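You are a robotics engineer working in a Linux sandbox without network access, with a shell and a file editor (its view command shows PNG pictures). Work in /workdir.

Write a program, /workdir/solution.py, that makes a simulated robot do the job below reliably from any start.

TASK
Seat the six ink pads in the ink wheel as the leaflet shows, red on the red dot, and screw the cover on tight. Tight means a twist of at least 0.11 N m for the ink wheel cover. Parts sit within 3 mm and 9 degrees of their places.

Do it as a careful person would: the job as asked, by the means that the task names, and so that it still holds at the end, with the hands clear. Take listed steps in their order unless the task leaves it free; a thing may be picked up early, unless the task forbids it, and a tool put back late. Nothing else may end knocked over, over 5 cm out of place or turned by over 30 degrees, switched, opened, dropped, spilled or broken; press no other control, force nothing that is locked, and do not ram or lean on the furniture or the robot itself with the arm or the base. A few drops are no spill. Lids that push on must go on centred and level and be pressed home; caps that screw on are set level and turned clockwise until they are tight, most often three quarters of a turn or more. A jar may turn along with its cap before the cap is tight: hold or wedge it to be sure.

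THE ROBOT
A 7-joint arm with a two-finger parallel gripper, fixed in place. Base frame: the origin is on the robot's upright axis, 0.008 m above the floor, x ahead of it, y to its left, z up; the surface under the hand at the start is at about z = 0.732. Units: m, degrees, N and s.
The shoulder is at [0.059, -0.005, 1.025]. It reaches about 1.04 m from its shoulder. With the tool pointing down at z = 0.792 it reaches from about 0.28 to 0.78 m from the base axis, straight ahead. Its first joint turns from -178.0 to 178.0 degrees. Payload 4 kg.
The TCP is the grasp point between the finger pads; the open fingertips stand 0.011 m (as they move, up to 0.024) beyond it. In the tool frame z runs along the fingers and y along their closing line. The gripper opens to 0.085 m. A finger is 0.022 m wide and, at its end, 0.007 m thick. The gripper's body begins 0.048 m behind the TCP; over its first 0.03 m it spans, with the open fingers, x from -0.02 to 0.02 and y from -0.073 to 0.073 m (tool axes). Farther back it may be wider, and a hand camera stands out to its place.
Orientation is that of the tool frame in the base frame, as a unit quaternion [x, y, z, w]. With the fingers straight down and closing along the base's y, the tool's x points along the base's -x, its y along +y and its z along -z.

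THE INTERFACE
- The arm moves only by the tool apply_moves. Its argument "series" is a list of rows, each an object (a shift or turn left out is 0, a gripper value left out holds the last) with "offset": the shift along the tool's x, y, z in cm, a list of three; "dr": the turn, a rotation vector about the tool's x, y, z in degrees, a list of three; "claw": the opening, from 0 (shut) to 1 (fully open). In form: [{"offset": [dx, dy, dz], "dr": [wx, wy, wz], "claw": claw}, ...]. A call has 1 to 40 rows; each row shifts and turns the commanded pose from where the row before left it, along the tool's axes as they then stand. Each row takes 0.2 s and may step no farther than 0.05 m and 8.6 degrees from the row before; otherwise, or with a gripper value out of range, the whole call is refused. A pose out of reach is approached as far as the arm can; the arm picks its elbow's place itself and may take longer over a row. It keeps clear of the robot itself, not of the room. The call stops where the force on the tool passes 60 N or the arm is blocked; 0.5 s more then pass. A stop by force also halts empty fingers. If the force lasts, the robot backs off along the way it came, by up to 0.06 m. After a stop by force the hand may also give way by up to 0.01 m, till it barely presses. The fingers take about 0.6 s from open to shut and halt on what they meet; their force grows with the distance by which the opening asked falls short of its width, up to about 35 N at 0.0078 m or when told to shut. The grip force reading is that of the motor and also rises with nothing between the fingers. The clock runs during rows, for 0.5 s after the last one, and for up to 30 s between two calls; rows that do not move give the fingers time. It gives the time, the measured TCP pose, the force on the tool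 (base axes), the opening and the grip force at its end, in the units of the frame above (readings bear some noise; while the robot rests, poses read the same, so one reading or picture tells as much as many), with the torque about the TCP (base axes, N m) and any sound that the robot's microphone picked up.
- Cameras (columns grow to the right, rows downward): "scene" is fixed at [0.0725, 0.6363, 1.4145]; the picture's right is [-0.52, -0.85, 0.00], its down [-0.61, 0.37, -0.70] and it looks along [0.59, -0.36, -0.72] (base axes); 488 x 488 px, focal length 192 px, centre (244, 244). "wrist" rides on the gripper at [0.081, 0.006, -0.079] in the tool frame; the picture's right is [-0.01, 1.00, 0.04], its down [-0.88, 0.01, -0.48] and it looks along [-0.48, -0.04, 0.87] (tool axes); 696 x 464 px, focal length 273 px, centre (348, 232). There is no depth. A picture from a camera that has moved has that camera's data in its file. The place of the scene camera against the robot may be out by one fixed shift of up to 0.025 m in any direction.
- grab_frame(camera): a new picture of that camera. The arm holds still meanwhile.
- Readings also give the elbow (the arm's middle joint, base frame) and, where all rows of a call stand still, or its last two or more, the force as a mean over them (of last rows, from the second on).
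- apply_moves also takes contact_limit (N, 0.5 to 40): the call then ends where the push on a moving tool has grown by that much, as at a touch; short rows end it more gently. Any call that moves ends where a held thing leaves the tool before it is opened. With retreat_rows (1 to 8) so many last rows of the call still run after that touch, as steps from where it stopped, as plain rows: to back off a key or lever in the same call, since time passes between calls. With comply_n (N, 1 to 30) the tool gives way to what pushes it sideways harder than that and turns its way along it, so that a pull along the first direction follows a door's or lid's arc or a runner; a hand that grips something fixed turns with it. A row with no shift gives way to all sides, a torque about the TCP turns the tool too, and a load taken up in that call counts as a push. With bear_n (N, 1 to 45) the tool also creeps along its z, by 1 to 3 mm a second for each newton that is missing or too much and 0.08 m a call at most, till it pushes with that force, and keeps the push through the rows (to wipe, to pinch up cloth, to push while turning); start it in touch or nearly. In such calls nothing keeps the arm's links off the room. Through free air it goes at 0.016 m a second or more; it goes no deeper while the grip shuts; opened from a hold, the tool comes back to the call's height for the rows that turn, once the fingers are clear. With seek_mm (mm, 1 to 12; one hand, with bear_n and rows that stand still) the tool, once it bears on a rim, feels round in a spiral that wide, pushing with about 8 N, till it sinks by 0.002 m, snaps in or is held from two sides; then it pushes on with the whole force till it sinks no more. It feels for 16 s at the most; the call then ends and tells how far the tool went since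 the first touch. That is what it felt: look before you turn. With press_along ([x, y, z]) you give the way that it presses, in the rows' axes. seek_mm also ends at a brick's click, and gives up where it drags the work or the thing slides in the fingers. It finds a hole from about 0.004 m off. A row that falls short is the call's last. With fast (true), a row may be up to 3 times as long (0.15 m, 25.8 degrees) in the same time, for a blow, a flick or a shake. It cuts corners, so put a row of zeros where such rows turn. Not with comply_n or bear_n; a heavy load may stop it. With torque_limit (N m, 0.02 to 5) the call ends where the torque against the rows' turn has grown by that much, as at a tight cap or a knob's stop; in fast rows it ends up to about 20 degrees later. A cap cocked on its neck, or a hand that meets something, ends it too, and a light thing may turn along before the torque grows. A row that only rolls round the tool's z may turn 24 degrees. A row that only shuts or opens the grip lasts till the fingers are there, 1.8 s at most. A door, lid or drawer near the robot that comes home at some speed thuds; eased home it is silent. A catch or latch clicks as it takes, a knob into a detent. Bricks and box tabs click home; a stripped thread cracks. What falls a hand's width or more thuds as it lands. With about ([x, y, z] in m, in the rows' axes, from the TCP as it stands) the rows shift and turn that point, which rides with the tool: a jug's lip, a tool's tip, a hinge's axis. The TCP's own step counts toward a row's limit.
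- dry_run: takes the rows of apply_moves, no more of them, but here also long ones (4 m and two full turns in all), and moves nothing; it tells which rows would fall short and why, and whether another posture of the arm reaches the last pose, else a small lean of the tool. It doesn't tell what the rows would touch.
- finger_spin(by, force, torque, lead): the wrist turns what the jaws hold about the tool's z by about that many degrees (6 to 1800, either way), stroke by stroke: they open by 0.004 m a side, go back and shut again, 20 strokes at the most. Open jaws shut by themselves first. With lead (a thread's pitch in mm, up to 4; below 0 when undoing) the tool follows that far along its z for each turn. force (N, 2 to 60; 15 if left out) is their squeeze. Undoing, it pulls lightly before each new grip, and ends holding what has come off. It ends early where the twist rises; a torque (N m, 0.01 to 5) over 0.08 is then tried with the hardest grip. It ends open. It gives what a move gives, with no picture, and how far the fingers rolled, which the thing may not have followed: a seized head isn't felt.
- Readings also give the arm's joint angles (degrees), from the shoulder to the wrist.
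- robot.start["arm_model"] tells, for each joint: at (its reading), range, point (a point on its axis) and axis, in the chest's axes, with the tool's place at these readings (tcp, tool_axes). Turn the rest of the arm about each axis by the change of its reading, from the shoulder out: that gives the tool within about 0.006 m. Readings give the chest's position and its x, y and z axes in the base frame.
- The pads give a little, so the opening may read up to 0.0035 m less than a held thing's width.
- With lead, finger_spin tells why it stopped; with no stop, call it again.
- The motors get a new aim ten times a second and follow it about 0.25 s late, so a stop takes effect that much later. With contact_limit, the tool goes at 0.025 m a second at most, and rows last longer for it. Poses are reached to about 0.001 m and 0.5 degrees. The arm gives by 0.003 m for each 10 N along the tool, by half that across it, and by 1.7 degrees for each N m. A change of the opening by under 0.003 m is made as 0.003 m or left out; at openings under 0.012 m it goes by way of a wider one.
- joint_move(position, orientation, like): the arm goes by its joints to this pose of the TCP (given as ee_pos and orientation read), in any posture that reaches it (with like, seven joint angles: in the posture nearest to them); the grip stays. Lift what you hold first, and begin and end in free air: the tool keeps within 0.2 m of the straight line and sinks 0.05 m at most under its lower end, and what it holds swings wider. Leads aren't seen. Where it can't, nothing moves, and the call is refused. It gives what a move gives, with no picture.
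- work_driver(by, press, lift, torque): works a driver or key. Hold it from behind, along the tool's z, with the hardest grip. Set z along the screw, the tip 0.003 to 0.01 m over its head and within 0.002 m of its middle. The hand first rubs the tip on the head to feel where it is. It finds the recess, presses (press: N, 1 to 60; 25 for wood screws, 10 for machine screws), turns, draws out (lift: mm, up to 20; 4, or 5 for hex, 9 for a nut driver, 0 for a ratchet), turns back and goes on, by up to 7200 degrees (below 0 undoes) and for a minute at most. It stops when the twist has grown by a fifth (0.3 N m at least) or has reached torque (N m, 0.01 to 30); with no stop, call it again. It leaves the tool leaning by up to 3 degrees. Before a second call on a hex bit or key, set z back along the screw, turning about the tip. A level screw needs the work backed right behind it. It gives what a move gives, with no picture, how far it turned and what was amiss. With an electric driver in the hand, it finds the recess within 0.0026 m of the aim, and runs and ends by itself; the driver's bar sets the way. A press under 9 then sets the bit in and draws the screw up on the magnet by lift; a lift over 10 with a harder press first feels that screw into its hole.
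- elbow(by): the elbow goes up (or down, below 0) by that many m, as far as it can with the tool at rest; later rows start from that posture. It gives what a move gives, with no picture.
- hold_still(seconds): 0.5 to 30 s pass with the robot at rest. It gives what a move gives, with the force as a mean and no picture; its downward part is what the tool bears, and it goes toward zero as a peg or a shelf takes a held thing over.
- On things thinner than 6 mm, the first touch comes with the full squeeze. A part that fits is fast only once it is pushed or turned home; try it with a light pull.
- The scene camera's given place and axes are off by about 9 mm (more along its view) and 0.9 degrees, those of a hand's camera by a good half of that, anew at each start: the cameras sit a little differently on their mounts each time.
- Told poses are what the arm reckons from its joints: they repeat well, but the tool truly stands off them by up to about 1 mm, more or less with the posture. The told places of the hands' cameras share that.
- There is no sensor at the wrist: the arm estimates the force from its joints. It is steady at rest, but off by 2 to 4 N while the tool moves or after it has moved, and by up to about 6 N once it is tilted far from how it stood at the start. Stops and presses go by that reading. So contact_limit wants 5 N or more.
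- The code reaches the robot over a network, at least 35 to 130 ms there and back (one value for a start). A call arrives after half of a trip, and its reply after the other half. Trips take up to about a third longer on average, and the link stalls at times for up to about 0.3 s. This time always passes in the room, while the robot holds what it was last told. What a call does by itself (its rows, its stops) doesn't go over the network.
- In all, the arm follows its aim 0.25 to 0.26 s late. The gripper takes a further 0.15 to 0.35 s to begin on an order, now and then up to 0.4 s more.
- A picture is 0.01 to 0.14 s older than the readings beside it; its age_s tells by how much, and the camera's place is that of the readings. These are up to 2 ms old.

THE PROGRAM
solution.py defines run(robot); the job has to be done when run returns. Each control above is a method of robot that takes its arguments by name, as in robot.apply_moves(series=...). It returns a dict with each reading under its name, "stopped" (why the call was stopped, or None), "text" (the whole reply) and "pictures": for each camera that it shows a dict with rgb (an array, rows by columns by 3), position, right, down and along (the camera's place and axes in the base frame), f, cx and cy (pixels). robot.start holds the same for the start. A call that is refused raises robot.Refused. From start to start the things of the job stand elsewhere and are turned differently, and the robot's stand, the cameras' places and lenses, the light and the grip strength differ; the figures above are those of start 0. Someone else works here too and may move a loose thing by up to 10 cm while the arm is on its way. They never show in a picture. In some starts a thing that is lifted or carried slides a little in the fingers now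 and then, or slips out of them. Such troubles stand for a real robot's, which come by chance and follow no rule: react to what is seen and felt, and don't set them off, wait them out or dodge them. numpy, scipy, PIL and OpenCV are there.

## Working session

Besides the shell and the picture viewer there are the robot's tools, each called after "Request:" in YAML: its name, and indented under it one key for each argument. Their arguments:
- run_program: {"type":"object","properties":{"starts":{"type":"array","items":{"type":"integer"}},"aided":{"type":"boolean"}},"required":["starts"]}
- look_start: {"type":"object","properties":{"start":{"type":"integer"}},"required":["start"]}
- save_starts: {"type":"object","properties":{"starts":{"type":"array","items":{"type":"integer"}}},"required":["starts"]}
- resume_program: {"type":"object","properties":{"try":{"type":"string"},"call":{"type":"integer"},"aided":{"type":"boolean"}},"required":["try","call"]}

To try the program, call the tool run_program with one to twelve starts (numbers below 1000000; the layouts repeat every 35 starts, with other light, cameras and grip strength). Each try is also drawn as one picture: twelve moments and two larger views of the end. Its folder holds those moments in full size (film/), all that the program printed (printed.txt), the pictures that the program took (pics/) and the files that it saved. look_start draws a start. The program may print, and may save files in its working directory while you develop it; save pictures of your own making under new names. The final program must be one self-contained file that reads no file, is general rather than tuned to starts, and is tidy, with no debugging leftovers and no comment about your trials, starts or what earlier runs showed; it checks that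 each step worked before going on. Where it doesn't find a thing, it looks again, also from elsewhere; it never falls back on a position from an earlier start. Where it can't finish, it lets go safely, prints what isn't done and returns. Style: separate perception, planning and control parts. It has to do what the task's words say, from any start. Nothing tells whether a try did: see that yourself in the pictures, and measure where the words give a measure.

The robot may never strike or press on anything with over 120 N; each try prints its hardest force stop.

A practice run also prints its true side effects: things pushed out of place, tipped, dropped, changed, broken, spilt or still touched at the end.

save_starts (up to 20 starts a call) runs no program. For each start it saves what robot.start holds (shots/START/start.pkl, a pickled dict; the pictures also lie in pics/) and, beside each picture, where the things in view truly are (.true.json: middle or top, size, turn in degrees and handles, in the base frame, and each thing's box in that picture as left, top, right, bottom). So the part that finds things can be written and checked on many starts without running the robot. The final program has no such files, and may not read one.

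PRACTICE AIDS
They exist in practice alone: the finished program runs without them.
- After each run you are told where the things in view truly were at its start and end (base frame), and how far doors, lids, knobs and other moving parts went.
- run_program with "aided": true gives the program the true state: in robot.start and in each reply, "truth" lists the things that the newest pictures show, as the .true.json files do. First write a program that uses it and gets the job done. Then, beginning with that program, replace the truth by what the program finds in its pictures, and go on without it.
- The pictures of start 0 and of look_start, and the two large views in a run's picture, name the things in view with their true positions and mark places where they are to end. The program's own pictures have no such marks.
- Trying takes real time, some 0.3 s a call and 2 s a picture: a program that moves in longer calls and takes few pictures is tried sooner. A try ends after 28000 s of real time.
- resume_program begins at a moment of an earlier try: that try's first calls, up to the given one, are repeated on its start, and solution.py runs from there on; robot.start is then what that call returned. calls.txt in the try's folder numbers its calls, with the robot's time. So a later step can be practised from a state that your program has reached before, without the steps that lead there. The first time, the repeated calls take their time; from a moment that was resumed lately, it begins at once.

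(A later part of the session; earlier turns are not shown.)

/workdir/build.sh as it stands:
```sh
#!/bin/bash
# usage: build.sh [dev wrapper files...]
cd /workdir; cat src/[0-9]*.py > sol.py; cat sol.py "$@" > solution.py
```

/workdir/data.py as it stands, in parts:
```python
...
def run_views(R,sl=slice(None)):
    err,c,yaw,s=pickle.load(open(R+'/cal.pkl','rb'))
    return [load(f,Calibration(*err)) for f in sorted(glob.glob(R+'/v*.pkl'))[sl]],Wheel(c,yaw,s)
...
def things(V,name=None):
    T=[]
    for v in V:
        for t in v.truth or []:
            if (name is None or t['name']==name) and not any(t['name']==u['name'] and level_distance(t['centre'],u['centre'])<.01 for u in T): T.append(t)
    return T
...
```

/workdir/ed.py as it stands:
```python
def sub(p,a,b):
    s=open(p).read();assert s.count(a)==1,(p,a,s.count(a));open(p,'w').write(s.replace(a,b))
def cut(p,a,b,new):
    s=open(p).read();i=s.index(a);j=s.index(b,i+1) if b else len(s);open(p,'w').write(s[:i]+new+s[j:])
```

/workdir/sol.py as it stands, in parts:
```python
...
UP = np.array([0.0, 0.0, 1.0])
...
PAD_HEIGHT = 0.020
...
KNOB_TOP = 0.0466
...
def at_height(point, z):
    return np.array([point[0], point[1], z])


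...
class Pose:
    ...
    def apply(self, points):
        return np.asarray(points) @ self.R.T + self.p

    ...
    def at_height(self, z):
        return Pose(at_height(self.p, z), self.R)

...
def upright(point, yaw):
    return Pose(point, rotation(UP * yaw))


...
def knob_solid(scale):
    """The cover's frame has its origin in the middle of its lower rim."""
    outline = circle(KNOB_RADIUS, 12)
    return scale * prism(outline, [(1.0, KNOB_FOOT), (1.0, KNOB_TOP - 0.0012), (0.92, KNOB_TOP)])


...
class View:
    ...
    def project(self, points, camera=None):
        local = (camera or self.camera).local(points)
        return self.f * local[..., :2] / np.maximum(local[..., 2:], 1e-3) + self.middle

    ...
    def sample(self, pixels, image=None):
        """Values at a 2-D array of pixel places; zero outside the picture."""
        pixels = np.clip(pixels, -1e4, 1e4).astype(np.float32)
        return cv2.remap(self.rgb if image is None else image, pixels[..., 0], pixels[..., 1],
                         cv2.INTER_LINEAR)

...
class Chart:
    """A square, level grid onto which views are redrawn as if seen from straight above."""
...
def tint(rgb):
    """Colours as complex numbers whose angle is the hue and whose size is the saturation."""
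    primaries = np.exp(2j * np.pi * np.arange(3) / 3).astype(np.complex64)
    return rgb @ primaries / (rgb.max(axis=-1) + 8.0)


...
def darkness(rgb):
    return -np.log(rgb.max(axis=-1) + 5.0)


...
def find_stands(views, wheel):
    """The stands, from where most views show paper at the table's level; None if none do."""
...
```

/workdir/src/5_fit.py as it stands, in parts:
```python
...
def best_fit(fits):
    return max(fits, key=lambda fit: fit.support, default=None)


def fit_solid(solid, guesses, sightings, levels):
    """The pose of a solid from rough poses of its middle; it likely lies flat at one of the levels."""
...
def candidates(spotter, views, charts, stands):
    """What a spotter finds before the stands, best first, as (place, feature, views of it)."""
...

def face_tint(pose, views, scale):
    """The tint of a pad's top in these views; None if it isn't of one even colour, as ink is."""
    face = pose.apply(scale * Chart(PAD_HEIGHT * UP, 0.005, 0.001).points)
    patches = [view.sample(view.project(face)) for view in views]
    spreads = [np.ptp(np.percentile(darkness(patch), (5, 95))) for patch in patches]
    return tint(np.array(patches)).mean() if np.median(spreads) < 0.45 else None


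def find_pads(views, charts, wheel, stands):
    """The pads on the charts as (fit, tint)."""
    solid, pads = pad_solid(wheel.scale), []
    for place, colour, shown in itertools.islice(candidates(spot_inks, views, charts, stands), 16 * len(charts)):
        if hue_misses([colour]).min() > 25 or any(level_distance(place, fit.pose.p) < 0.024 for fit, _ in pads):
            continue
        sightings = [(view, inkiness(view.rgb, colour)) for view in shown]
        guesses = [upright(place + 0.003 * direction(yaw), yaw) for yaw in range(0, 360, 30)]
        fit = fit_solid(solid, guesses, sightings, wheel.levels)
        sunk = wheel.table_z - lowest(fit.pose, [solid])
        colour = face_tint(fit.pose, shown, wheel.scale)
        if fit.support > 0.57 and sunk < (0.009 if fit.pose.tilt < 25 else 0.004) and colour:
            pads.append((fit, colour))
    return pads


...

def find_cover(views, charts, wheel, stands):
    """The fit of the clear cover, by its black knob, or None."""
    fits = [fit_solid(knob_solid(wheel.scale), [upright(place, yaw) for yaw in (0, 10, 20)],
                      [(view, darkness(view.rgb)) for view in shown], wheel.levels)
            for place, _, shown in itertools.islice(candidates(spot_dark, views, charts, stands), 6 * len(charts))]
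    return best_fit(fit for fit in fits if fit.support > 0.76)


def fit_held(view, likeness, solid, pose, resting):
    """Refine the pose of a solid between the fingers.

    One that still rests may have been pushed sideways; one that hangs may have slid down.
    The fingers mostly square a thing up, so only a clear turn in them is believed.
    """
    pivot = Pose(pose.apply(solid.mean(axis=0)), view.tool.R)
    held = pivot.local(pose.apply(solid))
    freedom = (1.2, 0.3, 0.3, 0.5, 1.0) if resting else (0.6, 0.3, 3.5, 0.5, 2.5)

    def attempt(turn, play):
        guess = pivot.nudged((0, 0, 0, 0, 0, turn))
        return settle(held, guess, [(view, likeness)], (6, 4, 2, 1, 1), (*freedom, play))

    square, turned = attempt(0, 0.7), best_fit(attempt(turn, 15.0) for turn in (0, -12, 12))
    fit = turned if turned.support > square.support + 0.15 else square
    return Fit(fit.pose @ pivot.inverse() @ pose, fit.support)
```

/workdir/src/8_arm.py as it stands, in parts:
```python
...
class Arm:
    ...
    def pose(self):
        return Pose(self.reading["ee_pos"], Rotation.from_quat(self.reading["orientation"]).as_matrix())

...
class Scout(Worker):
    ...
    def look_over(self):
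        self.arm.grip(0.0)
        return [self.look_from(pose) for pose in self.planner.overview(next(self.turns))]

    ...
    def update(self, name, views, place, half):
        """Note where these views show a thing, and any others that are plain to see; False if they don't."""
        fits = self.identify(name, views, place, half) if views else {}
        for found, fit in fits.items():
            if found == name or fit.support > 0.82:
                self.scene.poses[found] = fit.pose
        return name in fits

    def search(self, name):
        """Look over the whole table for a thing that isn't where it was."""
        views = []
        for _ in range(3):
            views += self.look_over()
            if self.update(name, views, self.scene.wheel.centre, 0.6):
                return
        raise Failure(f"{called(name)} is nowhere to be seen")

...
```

```bash
cd /workdir && cat src/9_job.py; for f in dev/*.py; do echo "--- $f"; cat $f; done; echo; cat survey_eval.py; cat data.py; cat ed.py; cat brief.py
```

```text
# =====================================================================================
# The job
# =====================================================================================

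class Job:
    """The steps in their order. Each one returns True once it has seen that its aim is met."""

    AWKWARD = 8.0       # a transfer that costs more may be better done with a stop on the mat

    def __init__(self, robot):
        self.arm, self.scene = Arm(robot), Scene()
        self.planner = Planner(self.arm.kinematics, self.scene)
        self.scout = Scout(self.arm, self.scene)
        self.hand = Hand(self.arm, self.scene, self.scout)

    def attempt(self, aim, tries, step, *arguments):
        """Repeat a step till its aim is met; False if the tries run out."""
        for _ in range(tries):
            try:
                if step(*arguments):
                    return True
            except Setback as setback:
                print(f"Trying again to {aim}: {setback}.")
                self.stand_clear()
        return False

    def persist(self, aim, tries, step):
        if not self.attempt(aim, tries, step):
            raise Failure(f"could not {aim}")

    def stand_clear(self):
        for _ in range(3 if self.scene.wheel else 0):
            with suppress(Setback):
                return self.hand.let_go()

    def survey(self):
        if self.scene.wheel is None:
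            self.scout.measure_wheel()
        self.scout.take_stock()
        return True

    def seat_pad(self, ink):
        self.scout.locate(ink)
        if self.scene.is_seated(ink):
            return True
        direct = self.planner.to_seat(ink)
        if direct.cost > self.AWKWARD:
            aside = self.planner.to_bare_mat(ink, self.scout.bare_places(ink))
            if aside.cost < direct.cost - 2.0:
                self.hand.set_aside(ink, aside)
                return False
        if direct.grip is None:
            raise Setback(f"there is no way to take {called(ink)}")
        self.hand.put_on_wheel(ink, direct)
        view = self.arm.look()
        self.scout.follow_wheel(view)
        return self.scout.sees_seated(ink, [view])

    def fill_wheel(self):
        inks = self.scout.unseated_inks()
        for ink in inks:
            if not self.attempt(f"seat {called(ink)}", 4, self.seat_pad, ink):
                break
        return not inks

    def take_cover_off(self):
        aside = self.planner.to_bare_mat(COVER, self.scout.bare_places(COVER))
        if aside.grip is None:
            raise Setback("there is no way to take the cover off")
        self.hand.set_aside(COVER, aside)

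    def set_cover_on(self):
        if self.scene.is_covered():
            self.scout.locate(COVER)
            if self.scene.cover_gap() < THREAD_DEPTH + 0.003:
                return True
            if self.scene.is_covered():
                self.take_cover_off()
        self.persist("fill the wheel", 5, self.fill_wheel)
        self.scout.locate(COVER)
        transfer = self.planner.to_stud()
        if transfer.grip is None:
            raise Setback("there is no way to take the cover")
        self.hand.put_on_wheel(COVER, transfer)
        return False

    def close_wheel(self):
        scene = self.scene
        self.persist("set the cover on", 8, self.set_cover_on)
        tight = self.hand.screw_down()
        self.scout.locate(COVER)
        scene.move_wheel(replace(scene.wheel, centre=at_height(scene.middle(COVER), scene.wheel.centre[2])))
        if scene.cover_gap() < 0.7 * THREAD_DEPTH:
            return tight
        self.hand.unscrew()
        self.scout.locate(COVER)
        self.take_cover_off()
        return False

    def undone(self):
        """In words, what is left of the job."""
        scene = self.scene
        inks = [ink for ink in HUES if not (scene.order and ink in scene.poses and scene.is_seated(ink))]
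        return ", ".join([f"seating {called(ink)}" for ink in inks] + ["screwing the cover on tight"])


def run(robot):
    job = Job(robot)
    try:
        job.persist("find the wheel and its parts", 5, job.survey)
        job.persist("screw the cover on tight", 3, job.close_wheel)
        print(f"Done: clockwise from the red dot sit {', '.join(job.scene.order)}, and the cover is tight.")
    except Failure as failure:
        print(f"Stopped: {failure}. Not done: {job.undone()}.")
    finally:
        job.stand_clear()
--- dev/collect.py
def run(robot):
    robot=_Rec(robot); arm=Arm(robot); kin=arm.kinematics; s=robot.start
    z=TABLE_HINT+0.025
    c=sorted(spot_wheel(View(s['pictures']['scene']),z)+spot_wheel(View(s['pictures']['wrist'],arm.pose,arm.opening),z),key=lambda a:-a[0])[0][1]
    arm.grip(0)
    p=at_height(kin.shoulder+0.42*direction(kin.azimuth(c)),z+0.3)
    arm.straighten(hand_pose(p,kin.heading(p,135)))
    S=[];robot.tag='cal'
    def vantage(c,roll,h,ahead,side=0,tilt=0):
        H=kin.heading(c,roll)
        p=hand_pose(c+UP*h+ahead*direction(H)+side*direction(H+90),H)
        T=rotation(direction(kin.azimuth(c))*tilt)
        return kin.within_reach(Pose(c+T@(p.p-c),T@p.R),c)
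    for a in [(135,.22,0,-.1,0),(45,.22,.1,.06,0),(-45,.22,.05,.1,0),(-135,.22,-.05,0,0),(-120,.1,.03,.07,0),(-60,.12,.03,0,-20),(0,.09,.08,-.05,0),(60,.12,.03,0,20),(120,.1,.03,-.07,0)]:
        arm.move(vantage(c,*a),rest=2)
        v=arm.look(); rim=find_rim(v,spot_wheel(v,z)[0][1] if a[1]>.2 else c,WHEEL_RADIUS,0.022); dot=rim and find_dot(v,rim)
        if dot is None: print('no dot',a,rim is None); continue
        S.append((v,rim,v.project(dot)))
        c=rim.centre
        if len(S)>=3:
            arm.calibration,wheel,worst=calibrate(S); c=wheel.centre; z=c[2]
    seat=min((wheel.seat(k) for k in range(1,6)),key=lambda p:level_distance(p.p,kin.shoulder))
    g=hand_pose(seat.p+UP*tip_reach(0),kin.heading(seat.p,120))
    arm.move(g.shifted(UP*0.06));arm.move(g.shifted(UP*0.012));hit=arm.feel(g.shifted(-UP*0.015),5)
    z=arm.pose.p[2]-tip_reach(0); z0=wheel.centre[2]
    arm.move(g.shifted(UP*0.1))
    arm.calibration,wheel,worst=calibrate(S,z);c=wheel.centre
    _pk.dump(((arm.calibration.mount_error,arm.calibration.gains),wheel.centre,wheel.yaw,wheel.scale),open('cal.pkl','wb'))
    print(hit,np.round(1000*(z0-z),1),np.round(worst,2))
    robot.tag='survey'
    for az,r,roll in [(20,-.1,150),(0,-.06,150),(-22,-.08,150),(-30,-.1,90)]:
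        p=at_height(kin.shoulder+(level_distance(c,kin.shoulder)+r)*direction(kin.azimuth(c)+az),c[2])
        arm.move(vantage(p,roll,.2,.04),rest=2);arm.look()
    T=[]
    for k in range(13):
        for t in _pk.load(open(f'v{k:03d}.pkl','rb'))['truth']:
            if not any(t['name']==u['name'] and level_distance(t['centre'],u['centre'])<.01 for u in T): T.append(t)
    mat=min([t for t in T if t['name']=='project board'],key=lambda t:level_distance(t['centre'],c))
    N=mat['yaw']+90
    arm.grip(0.05)
    for i,t in enumerate([t for t in T if t['name']=='petal ink pad']+[t for t in T if t['name']=='ink wheel cover']):
        p=np.array(t['centre']);robot.tag=(t['name'],t['centre'])
        near=(p-c)@direction(N)>0.09
        for roll,h,ahead,side in ([(150,.075,.0,.035),(150,.075,.0,-.035),(110,.075,0,0)] if near else [(150,.075,-.005,0),(90,.075,.04,0),(30,.075,-.005,0)])[::1-2*(i%2)]:
            if 'cover' in t['name']: h+=.02
            arm.move(vantage(p,roll,h,ahead,side),rest=2);arm.look()
--- dev/faults.py
def _faults():
    done=set()
    def once(k):
        if k in done: return False
        done.add(k);print('FAULT',k);return True
    sp=Job.seat_pad
    def seat_pad(s,ink):
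        sc=s.scene;i=sc.order.index(ink);w=sc.wheel
        if i==0 and once('A'): sc.move_wheel(replace(w,centre=w.centre+.07*direction(bearing(w.centre)+120),yaw=w.yaw+40))
        if i==4 and once('B'): sc.move_wheel(replace(w,centre=w.centre+.05*direction(bearing(w.centre)-140),yaw=w.yaw-75))
        if i==2 and once('C'):
            s.scout.locate(ink);s.hand.set_aside(ink,s.planner.to_bare_mat(ink,s.scout.bare_places(ink)));return False
        return sp(s,ink)
    Job.seat_pad=seat_pad
    sd=Hand.screw_down
    def screw_down(s):
        if once('E'):
            s.straddle_knob(90);s.stroke(180);s.stroke(90);s.rise()
            return False
        return sd(s)
    Hand.screw_down=screw_down
_faults()
--- dev/rec.py

# ---- dev wrapper ----
import pickle as _pk, time as _time
class _Rec:
    def __init__(s,robot):
        s._r=robot; s.start=robot.start; s.Refused=robot.Refused; s.last=robot.start; s.n=0; s.k=0; s.log=open('moves.txt','w'); s.truth=robot.start.get('truth',[]); s.tag=''; s.tz=[]
    def __getattr__(s,name):
        f=getattr(s._r,name)
        def call(**k):
            import sys
            r=f(**k); s.n+=1
            fr=sys._getframe(1);st=[]
            while fr and fr.f_code.co_name!='run': st.append(fr.f_code.co_name);fr=fr.f_back
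            st='<'.join(st)
            if name=='grab_frame':
                s.truth=r.get('truth',[])
                pic=dict(list(r['pictures'].values())[0]); pic['rgb']=cv2.imencode('.png',np.asarray(pic['rgb']))[1]
                _pk.dump({'pic':pic,'cam':k['camera'],'reading':{a:b for a,b in s.last.items() if a not in('pictures','truth')},'truth':r.get('truth'),'call':s.n,'stack':st,'tag':s.tag},open(f'v{s.k:03d}.pkl','wb'))
                print(s.n,'PIC',s.k,st,file=s.log,flush=True); s.k+=1
            else:
                s.last=r;s.tz.append(r['wrist_torque'][2])
                extra=[l for l in r['text'].split('\n') if not l.startswith(('t:','ee_pos','orient','force','mean force','wrist_t','width','finger_f','joint','elbow','chest'))]
                print(s.n,name[:6],{a:(len(b) if a=='series' else b) for a,b in k.items() if a not in('position','orientation','like')},'t',r['t'],r['ee_pos'],'F',r['force'],'Tz',r['wrist_torque'][2],'w',r['width'],'q',[int(round(q)) for q in r['joint angles']],' '.join(e[:90] for e in extra),'STOPPED' if r['stopped'] else '',st,file=s.log,flush=True)
            return r
        return call
--- dev/trace.py
_run=run
def run(robot):
    import traceback,sys
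    np.set_printoptions(precision=2,suppress=True,linewidth=200)
    R=_Rec(robot);G=globals();LOG=open('log.txt','w')
    def log(*a): print(R.n,'v%d'%(R.k-1),*a,file=LOG,flush=True)
    _p=print
    G['print']=lambda *a,**k:(_p(*a,**k),None if 'file' in k else log('>>',*a))
    def hook(cls,name,post,pre=None):
        f=G[name] if cls is None else getattr(cls,name)
        def g(*a,**k):
            if pre: pre(*a,**k)
            r=f(*a,**k)
            try: post(r,*a,**k)
            except Exception: log('HOOK',name,traceback.format_exc()[-200:])
            return r
        if cls is None: G[name]=g
        else: setattr(cls,name,g)
    def rel(a,b):
        d=a.inverse()@b;return np.r_[1000*d.p,rotation_vector(d.R)].round(1)
    def dump(s):
        sc=s.scene;w=sc.wheel;c=s.arm.calibration
        return ((c.mount_error,c.gains),w.centre,w.yaw,w.scale)
    def truth(sc,name):
        p=sc.poses[name].apply(sc.wheel.scale*np.array((0,0,.0233) if name==COVER else (-.0055,0,.01)))
        T=[t for t in R.truth or [] if t['name']==('ink wheel cover' if name==COVER else 'petal ink pad')]
        if not T: return ''
        t=min(T,key=lambda t:level_distance(t['centre'],p));return 'ERR %s yaw %.0f true tilt %d'%((1000*(p-t['centre'])).round(1),wrap(sc.poses[name].yaw-t['yaw']-90) if name!=COVER else t['yaw'],t['tilt'])
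    hook(Scout,'measure_wheel',lambda r,s:(_pk.dump(dump(s),open('cal.pkl','wb')),log('wheel',(1000*s.scene.wheel.centre).round(1),'%.1f %.3f'%(s.scene.wheel.yaw,s.scene.wheel.scale))))
    hook(Scout,'take_stock',lambda r,s:(_pk.dump((s.scene.order,s.scene.tints),open('stock.pkl','wb')),log('stock',s.scene.order,[int(np.angle(t,deg=True)) for t in s.scene.tints.values()])))
    hook(Scout,'locate',lambda r,s,n:log('locate',n,(1000*(s.scene.poses[n].p-s.scene.wheel.mat_z*UP)).round(1),'tilt %.0f'%s.scene.poses[n].tilt,truth(s.scene,n)),lambda s,n:setattr(R,'tag',n))
    hook(Scout,'search',lambda r,s,n:log('SEARCH',n))
    last={}
    hook(None,'settle',lambda r,solid,guess,*a,**k:last.update(fit=r,guess=guess))
    hook(Scout,'is_there',lambda r,s,n,v,*a,**k:log(' there' if r else ' NOT THERE',n,'%.2f'%last['fit'].support,rel(last['guess'],last['fit'].pose)))
    hook(None,'refind_wheel',lambda r,v,w,s:log(' rim',r and ((1000*(r.centre-w.centre))[:2].round(1),round(float(r.yaw-w.yaw),1))))
    def held(r,view,l,solid,pose,*a):
        piv=Pose(pose.apply(solid.mean(0)),view.tool.R);log('  held','%.2f'%r.support,rel(piv,r.pose@pose.inverse()@piv),'w %.1f'%(1000*view.opening))
        _pk.dump((pose.p,pose.R,r.pose.p,r.pose.R),open('held%03d.pkl'%(R.k-1),'wb'))
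    hook(None,'fit_held',held)
    hook(Planner,'transfer',lambda r,s,n,g,t:log(' plan',n,'%.1f'%r.cost,r.grip and 'head %.0f pitch %.0f cost %.1f roll %.0f->%.0f'%(heading_and_lean(r.grip.hold)[0],angle_between(r.grip.hold.R[:,2],-UP),r.grip.cost,s.kinematics.roll(s.scene.poses[n]@r.grip.reach),s.kinematics.roll(r.target@r.grip.hold))))
    hook(Hand,'pull_tight',lambda r,s,g:log('TIGHT' if r else 'not tight',R.tz[-6:]))
    hook(Scout,'find_wheel_again',lambda r,s:log('again',(1000*s.scene.wheel.centre).round(1),'%.1f'%s.scene.wheel.yaw))
    hook(Hand,'lower',lambda r,s,t,*a,**k:log(' lower gap %.1f'%(1000*r),rel(t@s.grip.hold,s.arm.pose),s.arm.reading['force']))
    try: _run(R)
    except Exception: G['print']('CRASH',traceback.format_exc()[-700:])
    R.tag='end'
    R.grab_frame(camera='wrist');R.grab_frame(camera='scene')

from data import *
import sol,sys
from multiprocessing import Pool
def work(R):
    M=[l.split() for l in open(R+'/moves.txt') if ' PIC ' in l]
    if '/011' in R: ov=[0,12]
    else:
        ts=[int(m[2]) for m in M if len(m)>3 and 'take_stock' in m[3]];ov=[ts[0]-9,ts[min(5,len(ts)-1)]]
    V,w=run_views(R,slice(ov[0],ov[-1]+1));st=find_stands(V,w)
    P=find_pads(V,[Chart(at_height(w.centre,w.mat_z+.009*w.scale),.55,.003)],w,st)
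    c=find_cover(V,[Chart(at_height(w.centre,w.mat_z+.036*w.scale),.55,.003)],w,st)
    T=things(V,'petal ink pad');E=[];false=[]
    for f,col in P:
        m=f.pose.apply(w.scale*np.array((-.0055,0,.01)));t=min(T,key=lambda t:level_distance(t['centre'],m))
        e=1000*np.linalg.norm(t['centre']-m)
        if e>15: false.append((m,round(f.support,2)))
        else: E.append((e,f.support,abs(wrap(f.pose.yaw-t['yaw']-90))))
    return R,np.array(E),false,learn_inks(P) is not None,c and c.support
if __name__=='__main__':
    cv2.setNumThreads(1)
    O=Pool(2).map(work,[R for R in runs(sys.argv[1]) if os.path.exists(R+'/cal.pkl')],1)
    for R,E,false,ok,c in O:
        if len(E)!=6 or false or not ok or E[:,0].max()>2.5 or E[:,1].min()<.74 or E[:,2].max()>8 or not c or c<.85: print(R[5:],len(E),'err %.1f sup %.2f yaw %.0f'%(E[:,0].max(),E[:,1].min(),E[:,2].max()),false,ok,c)
    E=np.vstack([o[1] for o in O]);print(len(O),np.percentile(E,[1,5,50,95,99],axis=0).T)
import glob,pickle,os
from sol import *
np.set_printoptions(precision=3,suppress=True,linewidth=200)
def load(f,err=Calibration()):
    d=pickle.load(open(f,'rb'));p=dict(d['pic']);p['rgb']=cv2.imdecode(p['rgb'],1);r=d['reading']
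    v=View(p,Pose(r['ee_pos'],Rotation.from_quat(r['orientation']).as_matrix()),r['width'],err) if d['cam']=='wrist' else View(p)
    v.truth=d['truth'];v.tag=d['tag'];v.stack=d['stack'];v.file=f;v.call=d['call']
    return v
def run_views(R,sl=slice(None)):
    err,c,yaw,s=pickle.load(open(R+'/cal.pkl','rb'))
    return [load(f,Calibration(*err)) for f in sorted(glob.glob(R+'/v*.pkl'))[sl]],Wheel(c,yaw,s)
def runs(pat): return sorted(glob.glob('runs/'+pat),key=lambda r:(r.split('_')[0],int(r.split('start')[1])))
def things(V,name=None):
    T=[]
    for v in V:
        for t in v.truth or []:
            if (name is None or t['name']==name) and not any(t['name']==u['name'] and level_distance(t['centre'],u['centre'])<.01 for u in T): T.append(t)
    return T
def sheet(ims,cols,out):
    ims=[np.uint8(np.clip(i,0,255)) for i in ims]
    H=max(i.shape[0] for i in ims);W=max(i.shape[1] for i in ims)
    ims=[cv2.copyMakeBorder(i,0,H-i.shape[0],0,W-i.shape[1],0) for i in ims]
    while len(ims)%cols: ims.append(ims[0]*0)
    cv2.imwrite(out,np.vstack([np.hstack(ims[i:i+cols]) for i in range(0,len(ims),cols)])[...,::-1])
def sub(p,a,b):
    s=open(p).read();assert s.count(a)==1,(p,a,s.count(a));open(p,'w').write(s.replace(a,b))
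def cut(p,a,b,new):
    s=open(p).read();i=s.index(a);j=s.index(b,i+1) if b else len(s);open(p,'w').write(s[:i]+new+s[j:])
import sys,re,glob
from data import runs
for R in runs(sys.argv[1]):
    L=open(R+'/log.txt').read().split('\n');M=open(R+'/moves.txt').read().split('\n')
    gaps=[l.split()[4] for l in L if 'lower gap' in l];costs=[l.split()[4] for l in L if ' plan ' in l]
    held=[float(l.split()[3]) for l in L if '  held' in l];th=[float(l.split()[4]) for l in L if ' there' in l and '>>' not in l]
    print(R[5:],'gaps',*gaps,'| costs',*costs,'| min held',min(held,default=0),'there',min(th,default=0),'elbow',sum(' elbow ' in m for m in M))
    for l in L:
        if re.search('NOT THERE|SEARCH|TIGHT|not tight|rim None|HOOK|>> (?!Done)|UPEND',l): print('    ',l[:170])
    if not any('>> Done' in l for l in L): print('    ***** NOT DONE')
```

```bash
cd /workdir && cat > t.py <<'EOF'
from ed import *
p='src/5_fit.py'
cut(p,'def face_tint(','def find_pads(','''def top_colours(pose, height, views):
    """For each view, the colours in the middle of a thing's top."""
    face = pose.apply(Chart(height * UP, 0.005, 0.001).points)
    return np.array([view.sample(view.project(face)) for view in views])


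def ink_tint(pose, views, scale):
    """The tint of a pad's top in these views; None if it isn't of one even colour, as ink is."""
    patches = top_colours(pose, scale * PAD_HEIGHT, views)
    spreads = [np.ptp(np.percentile(darkness(patch), (5, 95))) for patch in patches]
    return tint(patches).mean() if np.median(spreads) < 0.45 else None


''')
sub(p,'colour = face_tint(','colour = ink_tint(')
cut(p,'def find_cover(','def fit_held(','''def find_cover(views, charts, wheel, stands):
    """The fit of the clear cover, by its black knob, or None.

    The knob's top can mirror a lamp and melt into the mat, so a faint outline will do where all else agrees.
    """
    fits = []
    for place, _, shown in itertools.islice(candidates(spot_dark, views, charts, stands), 10 * len(charts)):
        fit = fit_solid(knob_solid(wheel.scale), [upright(place, yaw) for yaw in (0, 10, 20)],
                        [(view, darkness(view.rgb)) for view in shown], wheel.levels)
        grey = abs(tint(top_colours(fit.pose, wheel.scale * KNOB_TOP, shown)).mean()) < 0.2
        lying = fit.pose.tilt < 30 and fit.pose.p[2] > wheel.table_z - 0.005
        if fit.support > (0.57 if grey and lying else 0.76):
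            fits.append(fit)
    return best_fit(fits)


''')
p='src/8_arm.py'
sub(p,'''        views = []
        for _ in range(3):
            views += self.look_over()
            if self.update(name, views, self.scene.wheel.centre, 0.6):
                return
''','''        earlier = []
        for _ in range(4):
            views = self.look_over()
            if any(self.update(name, some, self.scene.wheel.centre, 0.6) for some in (views, earlier + views)):
                return
            earlier = views
''')
EOF
python3 t.py && ./build.sh dev/rec.py dev/trace.py && time python3 survey_eval.py '01[13-8]*' 2>&1 | tail -40
```

```text
011_start2 6 err 4.6 sup 0.82 yaw 5 [] True 0.9724891387773754
011_start3 6 err 1.4 sup 0.68 yaw 1 [] True 0.9379262392434277
011_start5 6 err 2.2 sup 0.63 yaw 2 [] True 0.9657174359351656
011_start10 6 err 2.0 sup 0.85 yaw 2 [] True None
011_start19 6 err 3.6 sup 0.80 yaw 3 [] True 0.9779609499467652
011_start21 6 err 1.1 sup 0.79 yaw 4 [] True None
013_start2 6 err 4.6 sup 0.76 yaw 6 [] True 0.9700657576368318
013_start8 6 err 2.5 sup 0.84 yaw 1 [] True 0.8846540327056256
014_start2 6 err 4.5 sup 0.76 yaw 4 [] True 0.9725154147550432
015_start4 6 err 3.0 sup 0.81 yaw 4 [] True 0.9050507198952732
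015_start5 6 err 2.2 sup 0.70 yaw 2 [] True 0.9812428124184575
015_start10 6 err 1.6 sup 0.72 yaw 2 [] True 0.9610403398637617
015_start14 7 err 1.5 sup 0.80 yaw 1 [] True 0.9621285681991409
016_start10 6 err 2.0 sup 0.72 yaw 2 [] True 0.9710959634604536
016_start17 7 err 9.9 sup 0.67 yaw 145 [] True 0.956552635377518
016_start19 6 err 3.4 sup 0.78 yaw 2 [] True 0.9814531327851878
016_start23 6 err 3.1 sup 0.77 yaw 5 [] True 0.9700343145474778
016_start25 6 err 3.2 sup 0.69 yaw 3 [] True 0.9492281906022048
017_start30 6 err 2.6 sup 0.86 yaw 2 [] True 0.9264700110551956
51 [[0.219 0.435 1.07  2.352 4.408]
 [0.693 0.777 0.897 0.957 0.966]
 [0.004 0.046 0.641 3.209 4.839]]
real	1m59.457s
user	3m50.537s
sys	0m1.707s
```

```bash
cd /workdir && cat > t.py <<'EOF'
from data import *
import time
R='runs/018_start30'
V,w=run_views(R)
M=[l.split() for l in open(R+'/moves.txt') if ' PIC ' in l]
ts=[int(m[2]) for m in M if len(m)>3 and 'take_stock' in m[3]]
st=find_stands(V[ts[0]-9:ts[-1]+1],w)
T=things(V[135:158],'ink wheel cover');print([t['centre'] for t in T])
p=np.array(T[0]['centre'])
for name,sl,c,half in [('close',slice(135,138),p,.15),('a',slice(138,144),w.centre,.6),('b',slice(144,152),w.centre,.6),('c',slice(152,158),w.centre,.6),('ab',slice(138,152),w.centre,.6),('bc',slice(144,158),w.centre,.6)]:
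    t=time.time()
    ch=[Chart(at_height(c,w.mat_z+.036*w.scale+r),half,.003 if half>.2 else .002) for r in (0,.014,.028)]
    f=find_cover(V[sl],ch,w,st)
    print(name,f and (f.support,f.pose.p-p,f.pose.tilt),round(time.time()-t,1))
EOF
python3 t.py
```

```text
[[0.553, 0.005, 0.774]]
close (np.float64(0.7597050486226973), array([ 0.   , -0.   , -0.022]), 4.113644474361585e-07) 1.3
a (np.float64(0.7565308582326249), array([-0.   , -0.001, -0.022]), 3.414964841049024e-07) 1.0
b None 1.2
c None 1.0
ab None 1.5
bc None 2.1
```

```bash
cd /workdir && cat > t.py <<'EOF'
from ed import *
p='src/8_arm.py'
sub(p,'''        earlier = []
        for _ in range(4):
            views = self.look_over()
            if any(self.update(name, some, self.scene.wheel.centre, 0.6) for some in (views, earlier + views)):
                return
''','''        earlier, centre = [], self.scene.wheel.centre
        for _ in range(4):
            views = self.look_over()
            if self.update(name, views, centre, 0.6) or (earlier and self.update(name, earlier + views, centre, 0.6)):
                return
''')
EOF
python3 t.py && ./build.sh dev/rec.py dev/trace.py && python3 -c "import solution" && cp sol.py versions/v019.py
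```

```text
(no output)
```

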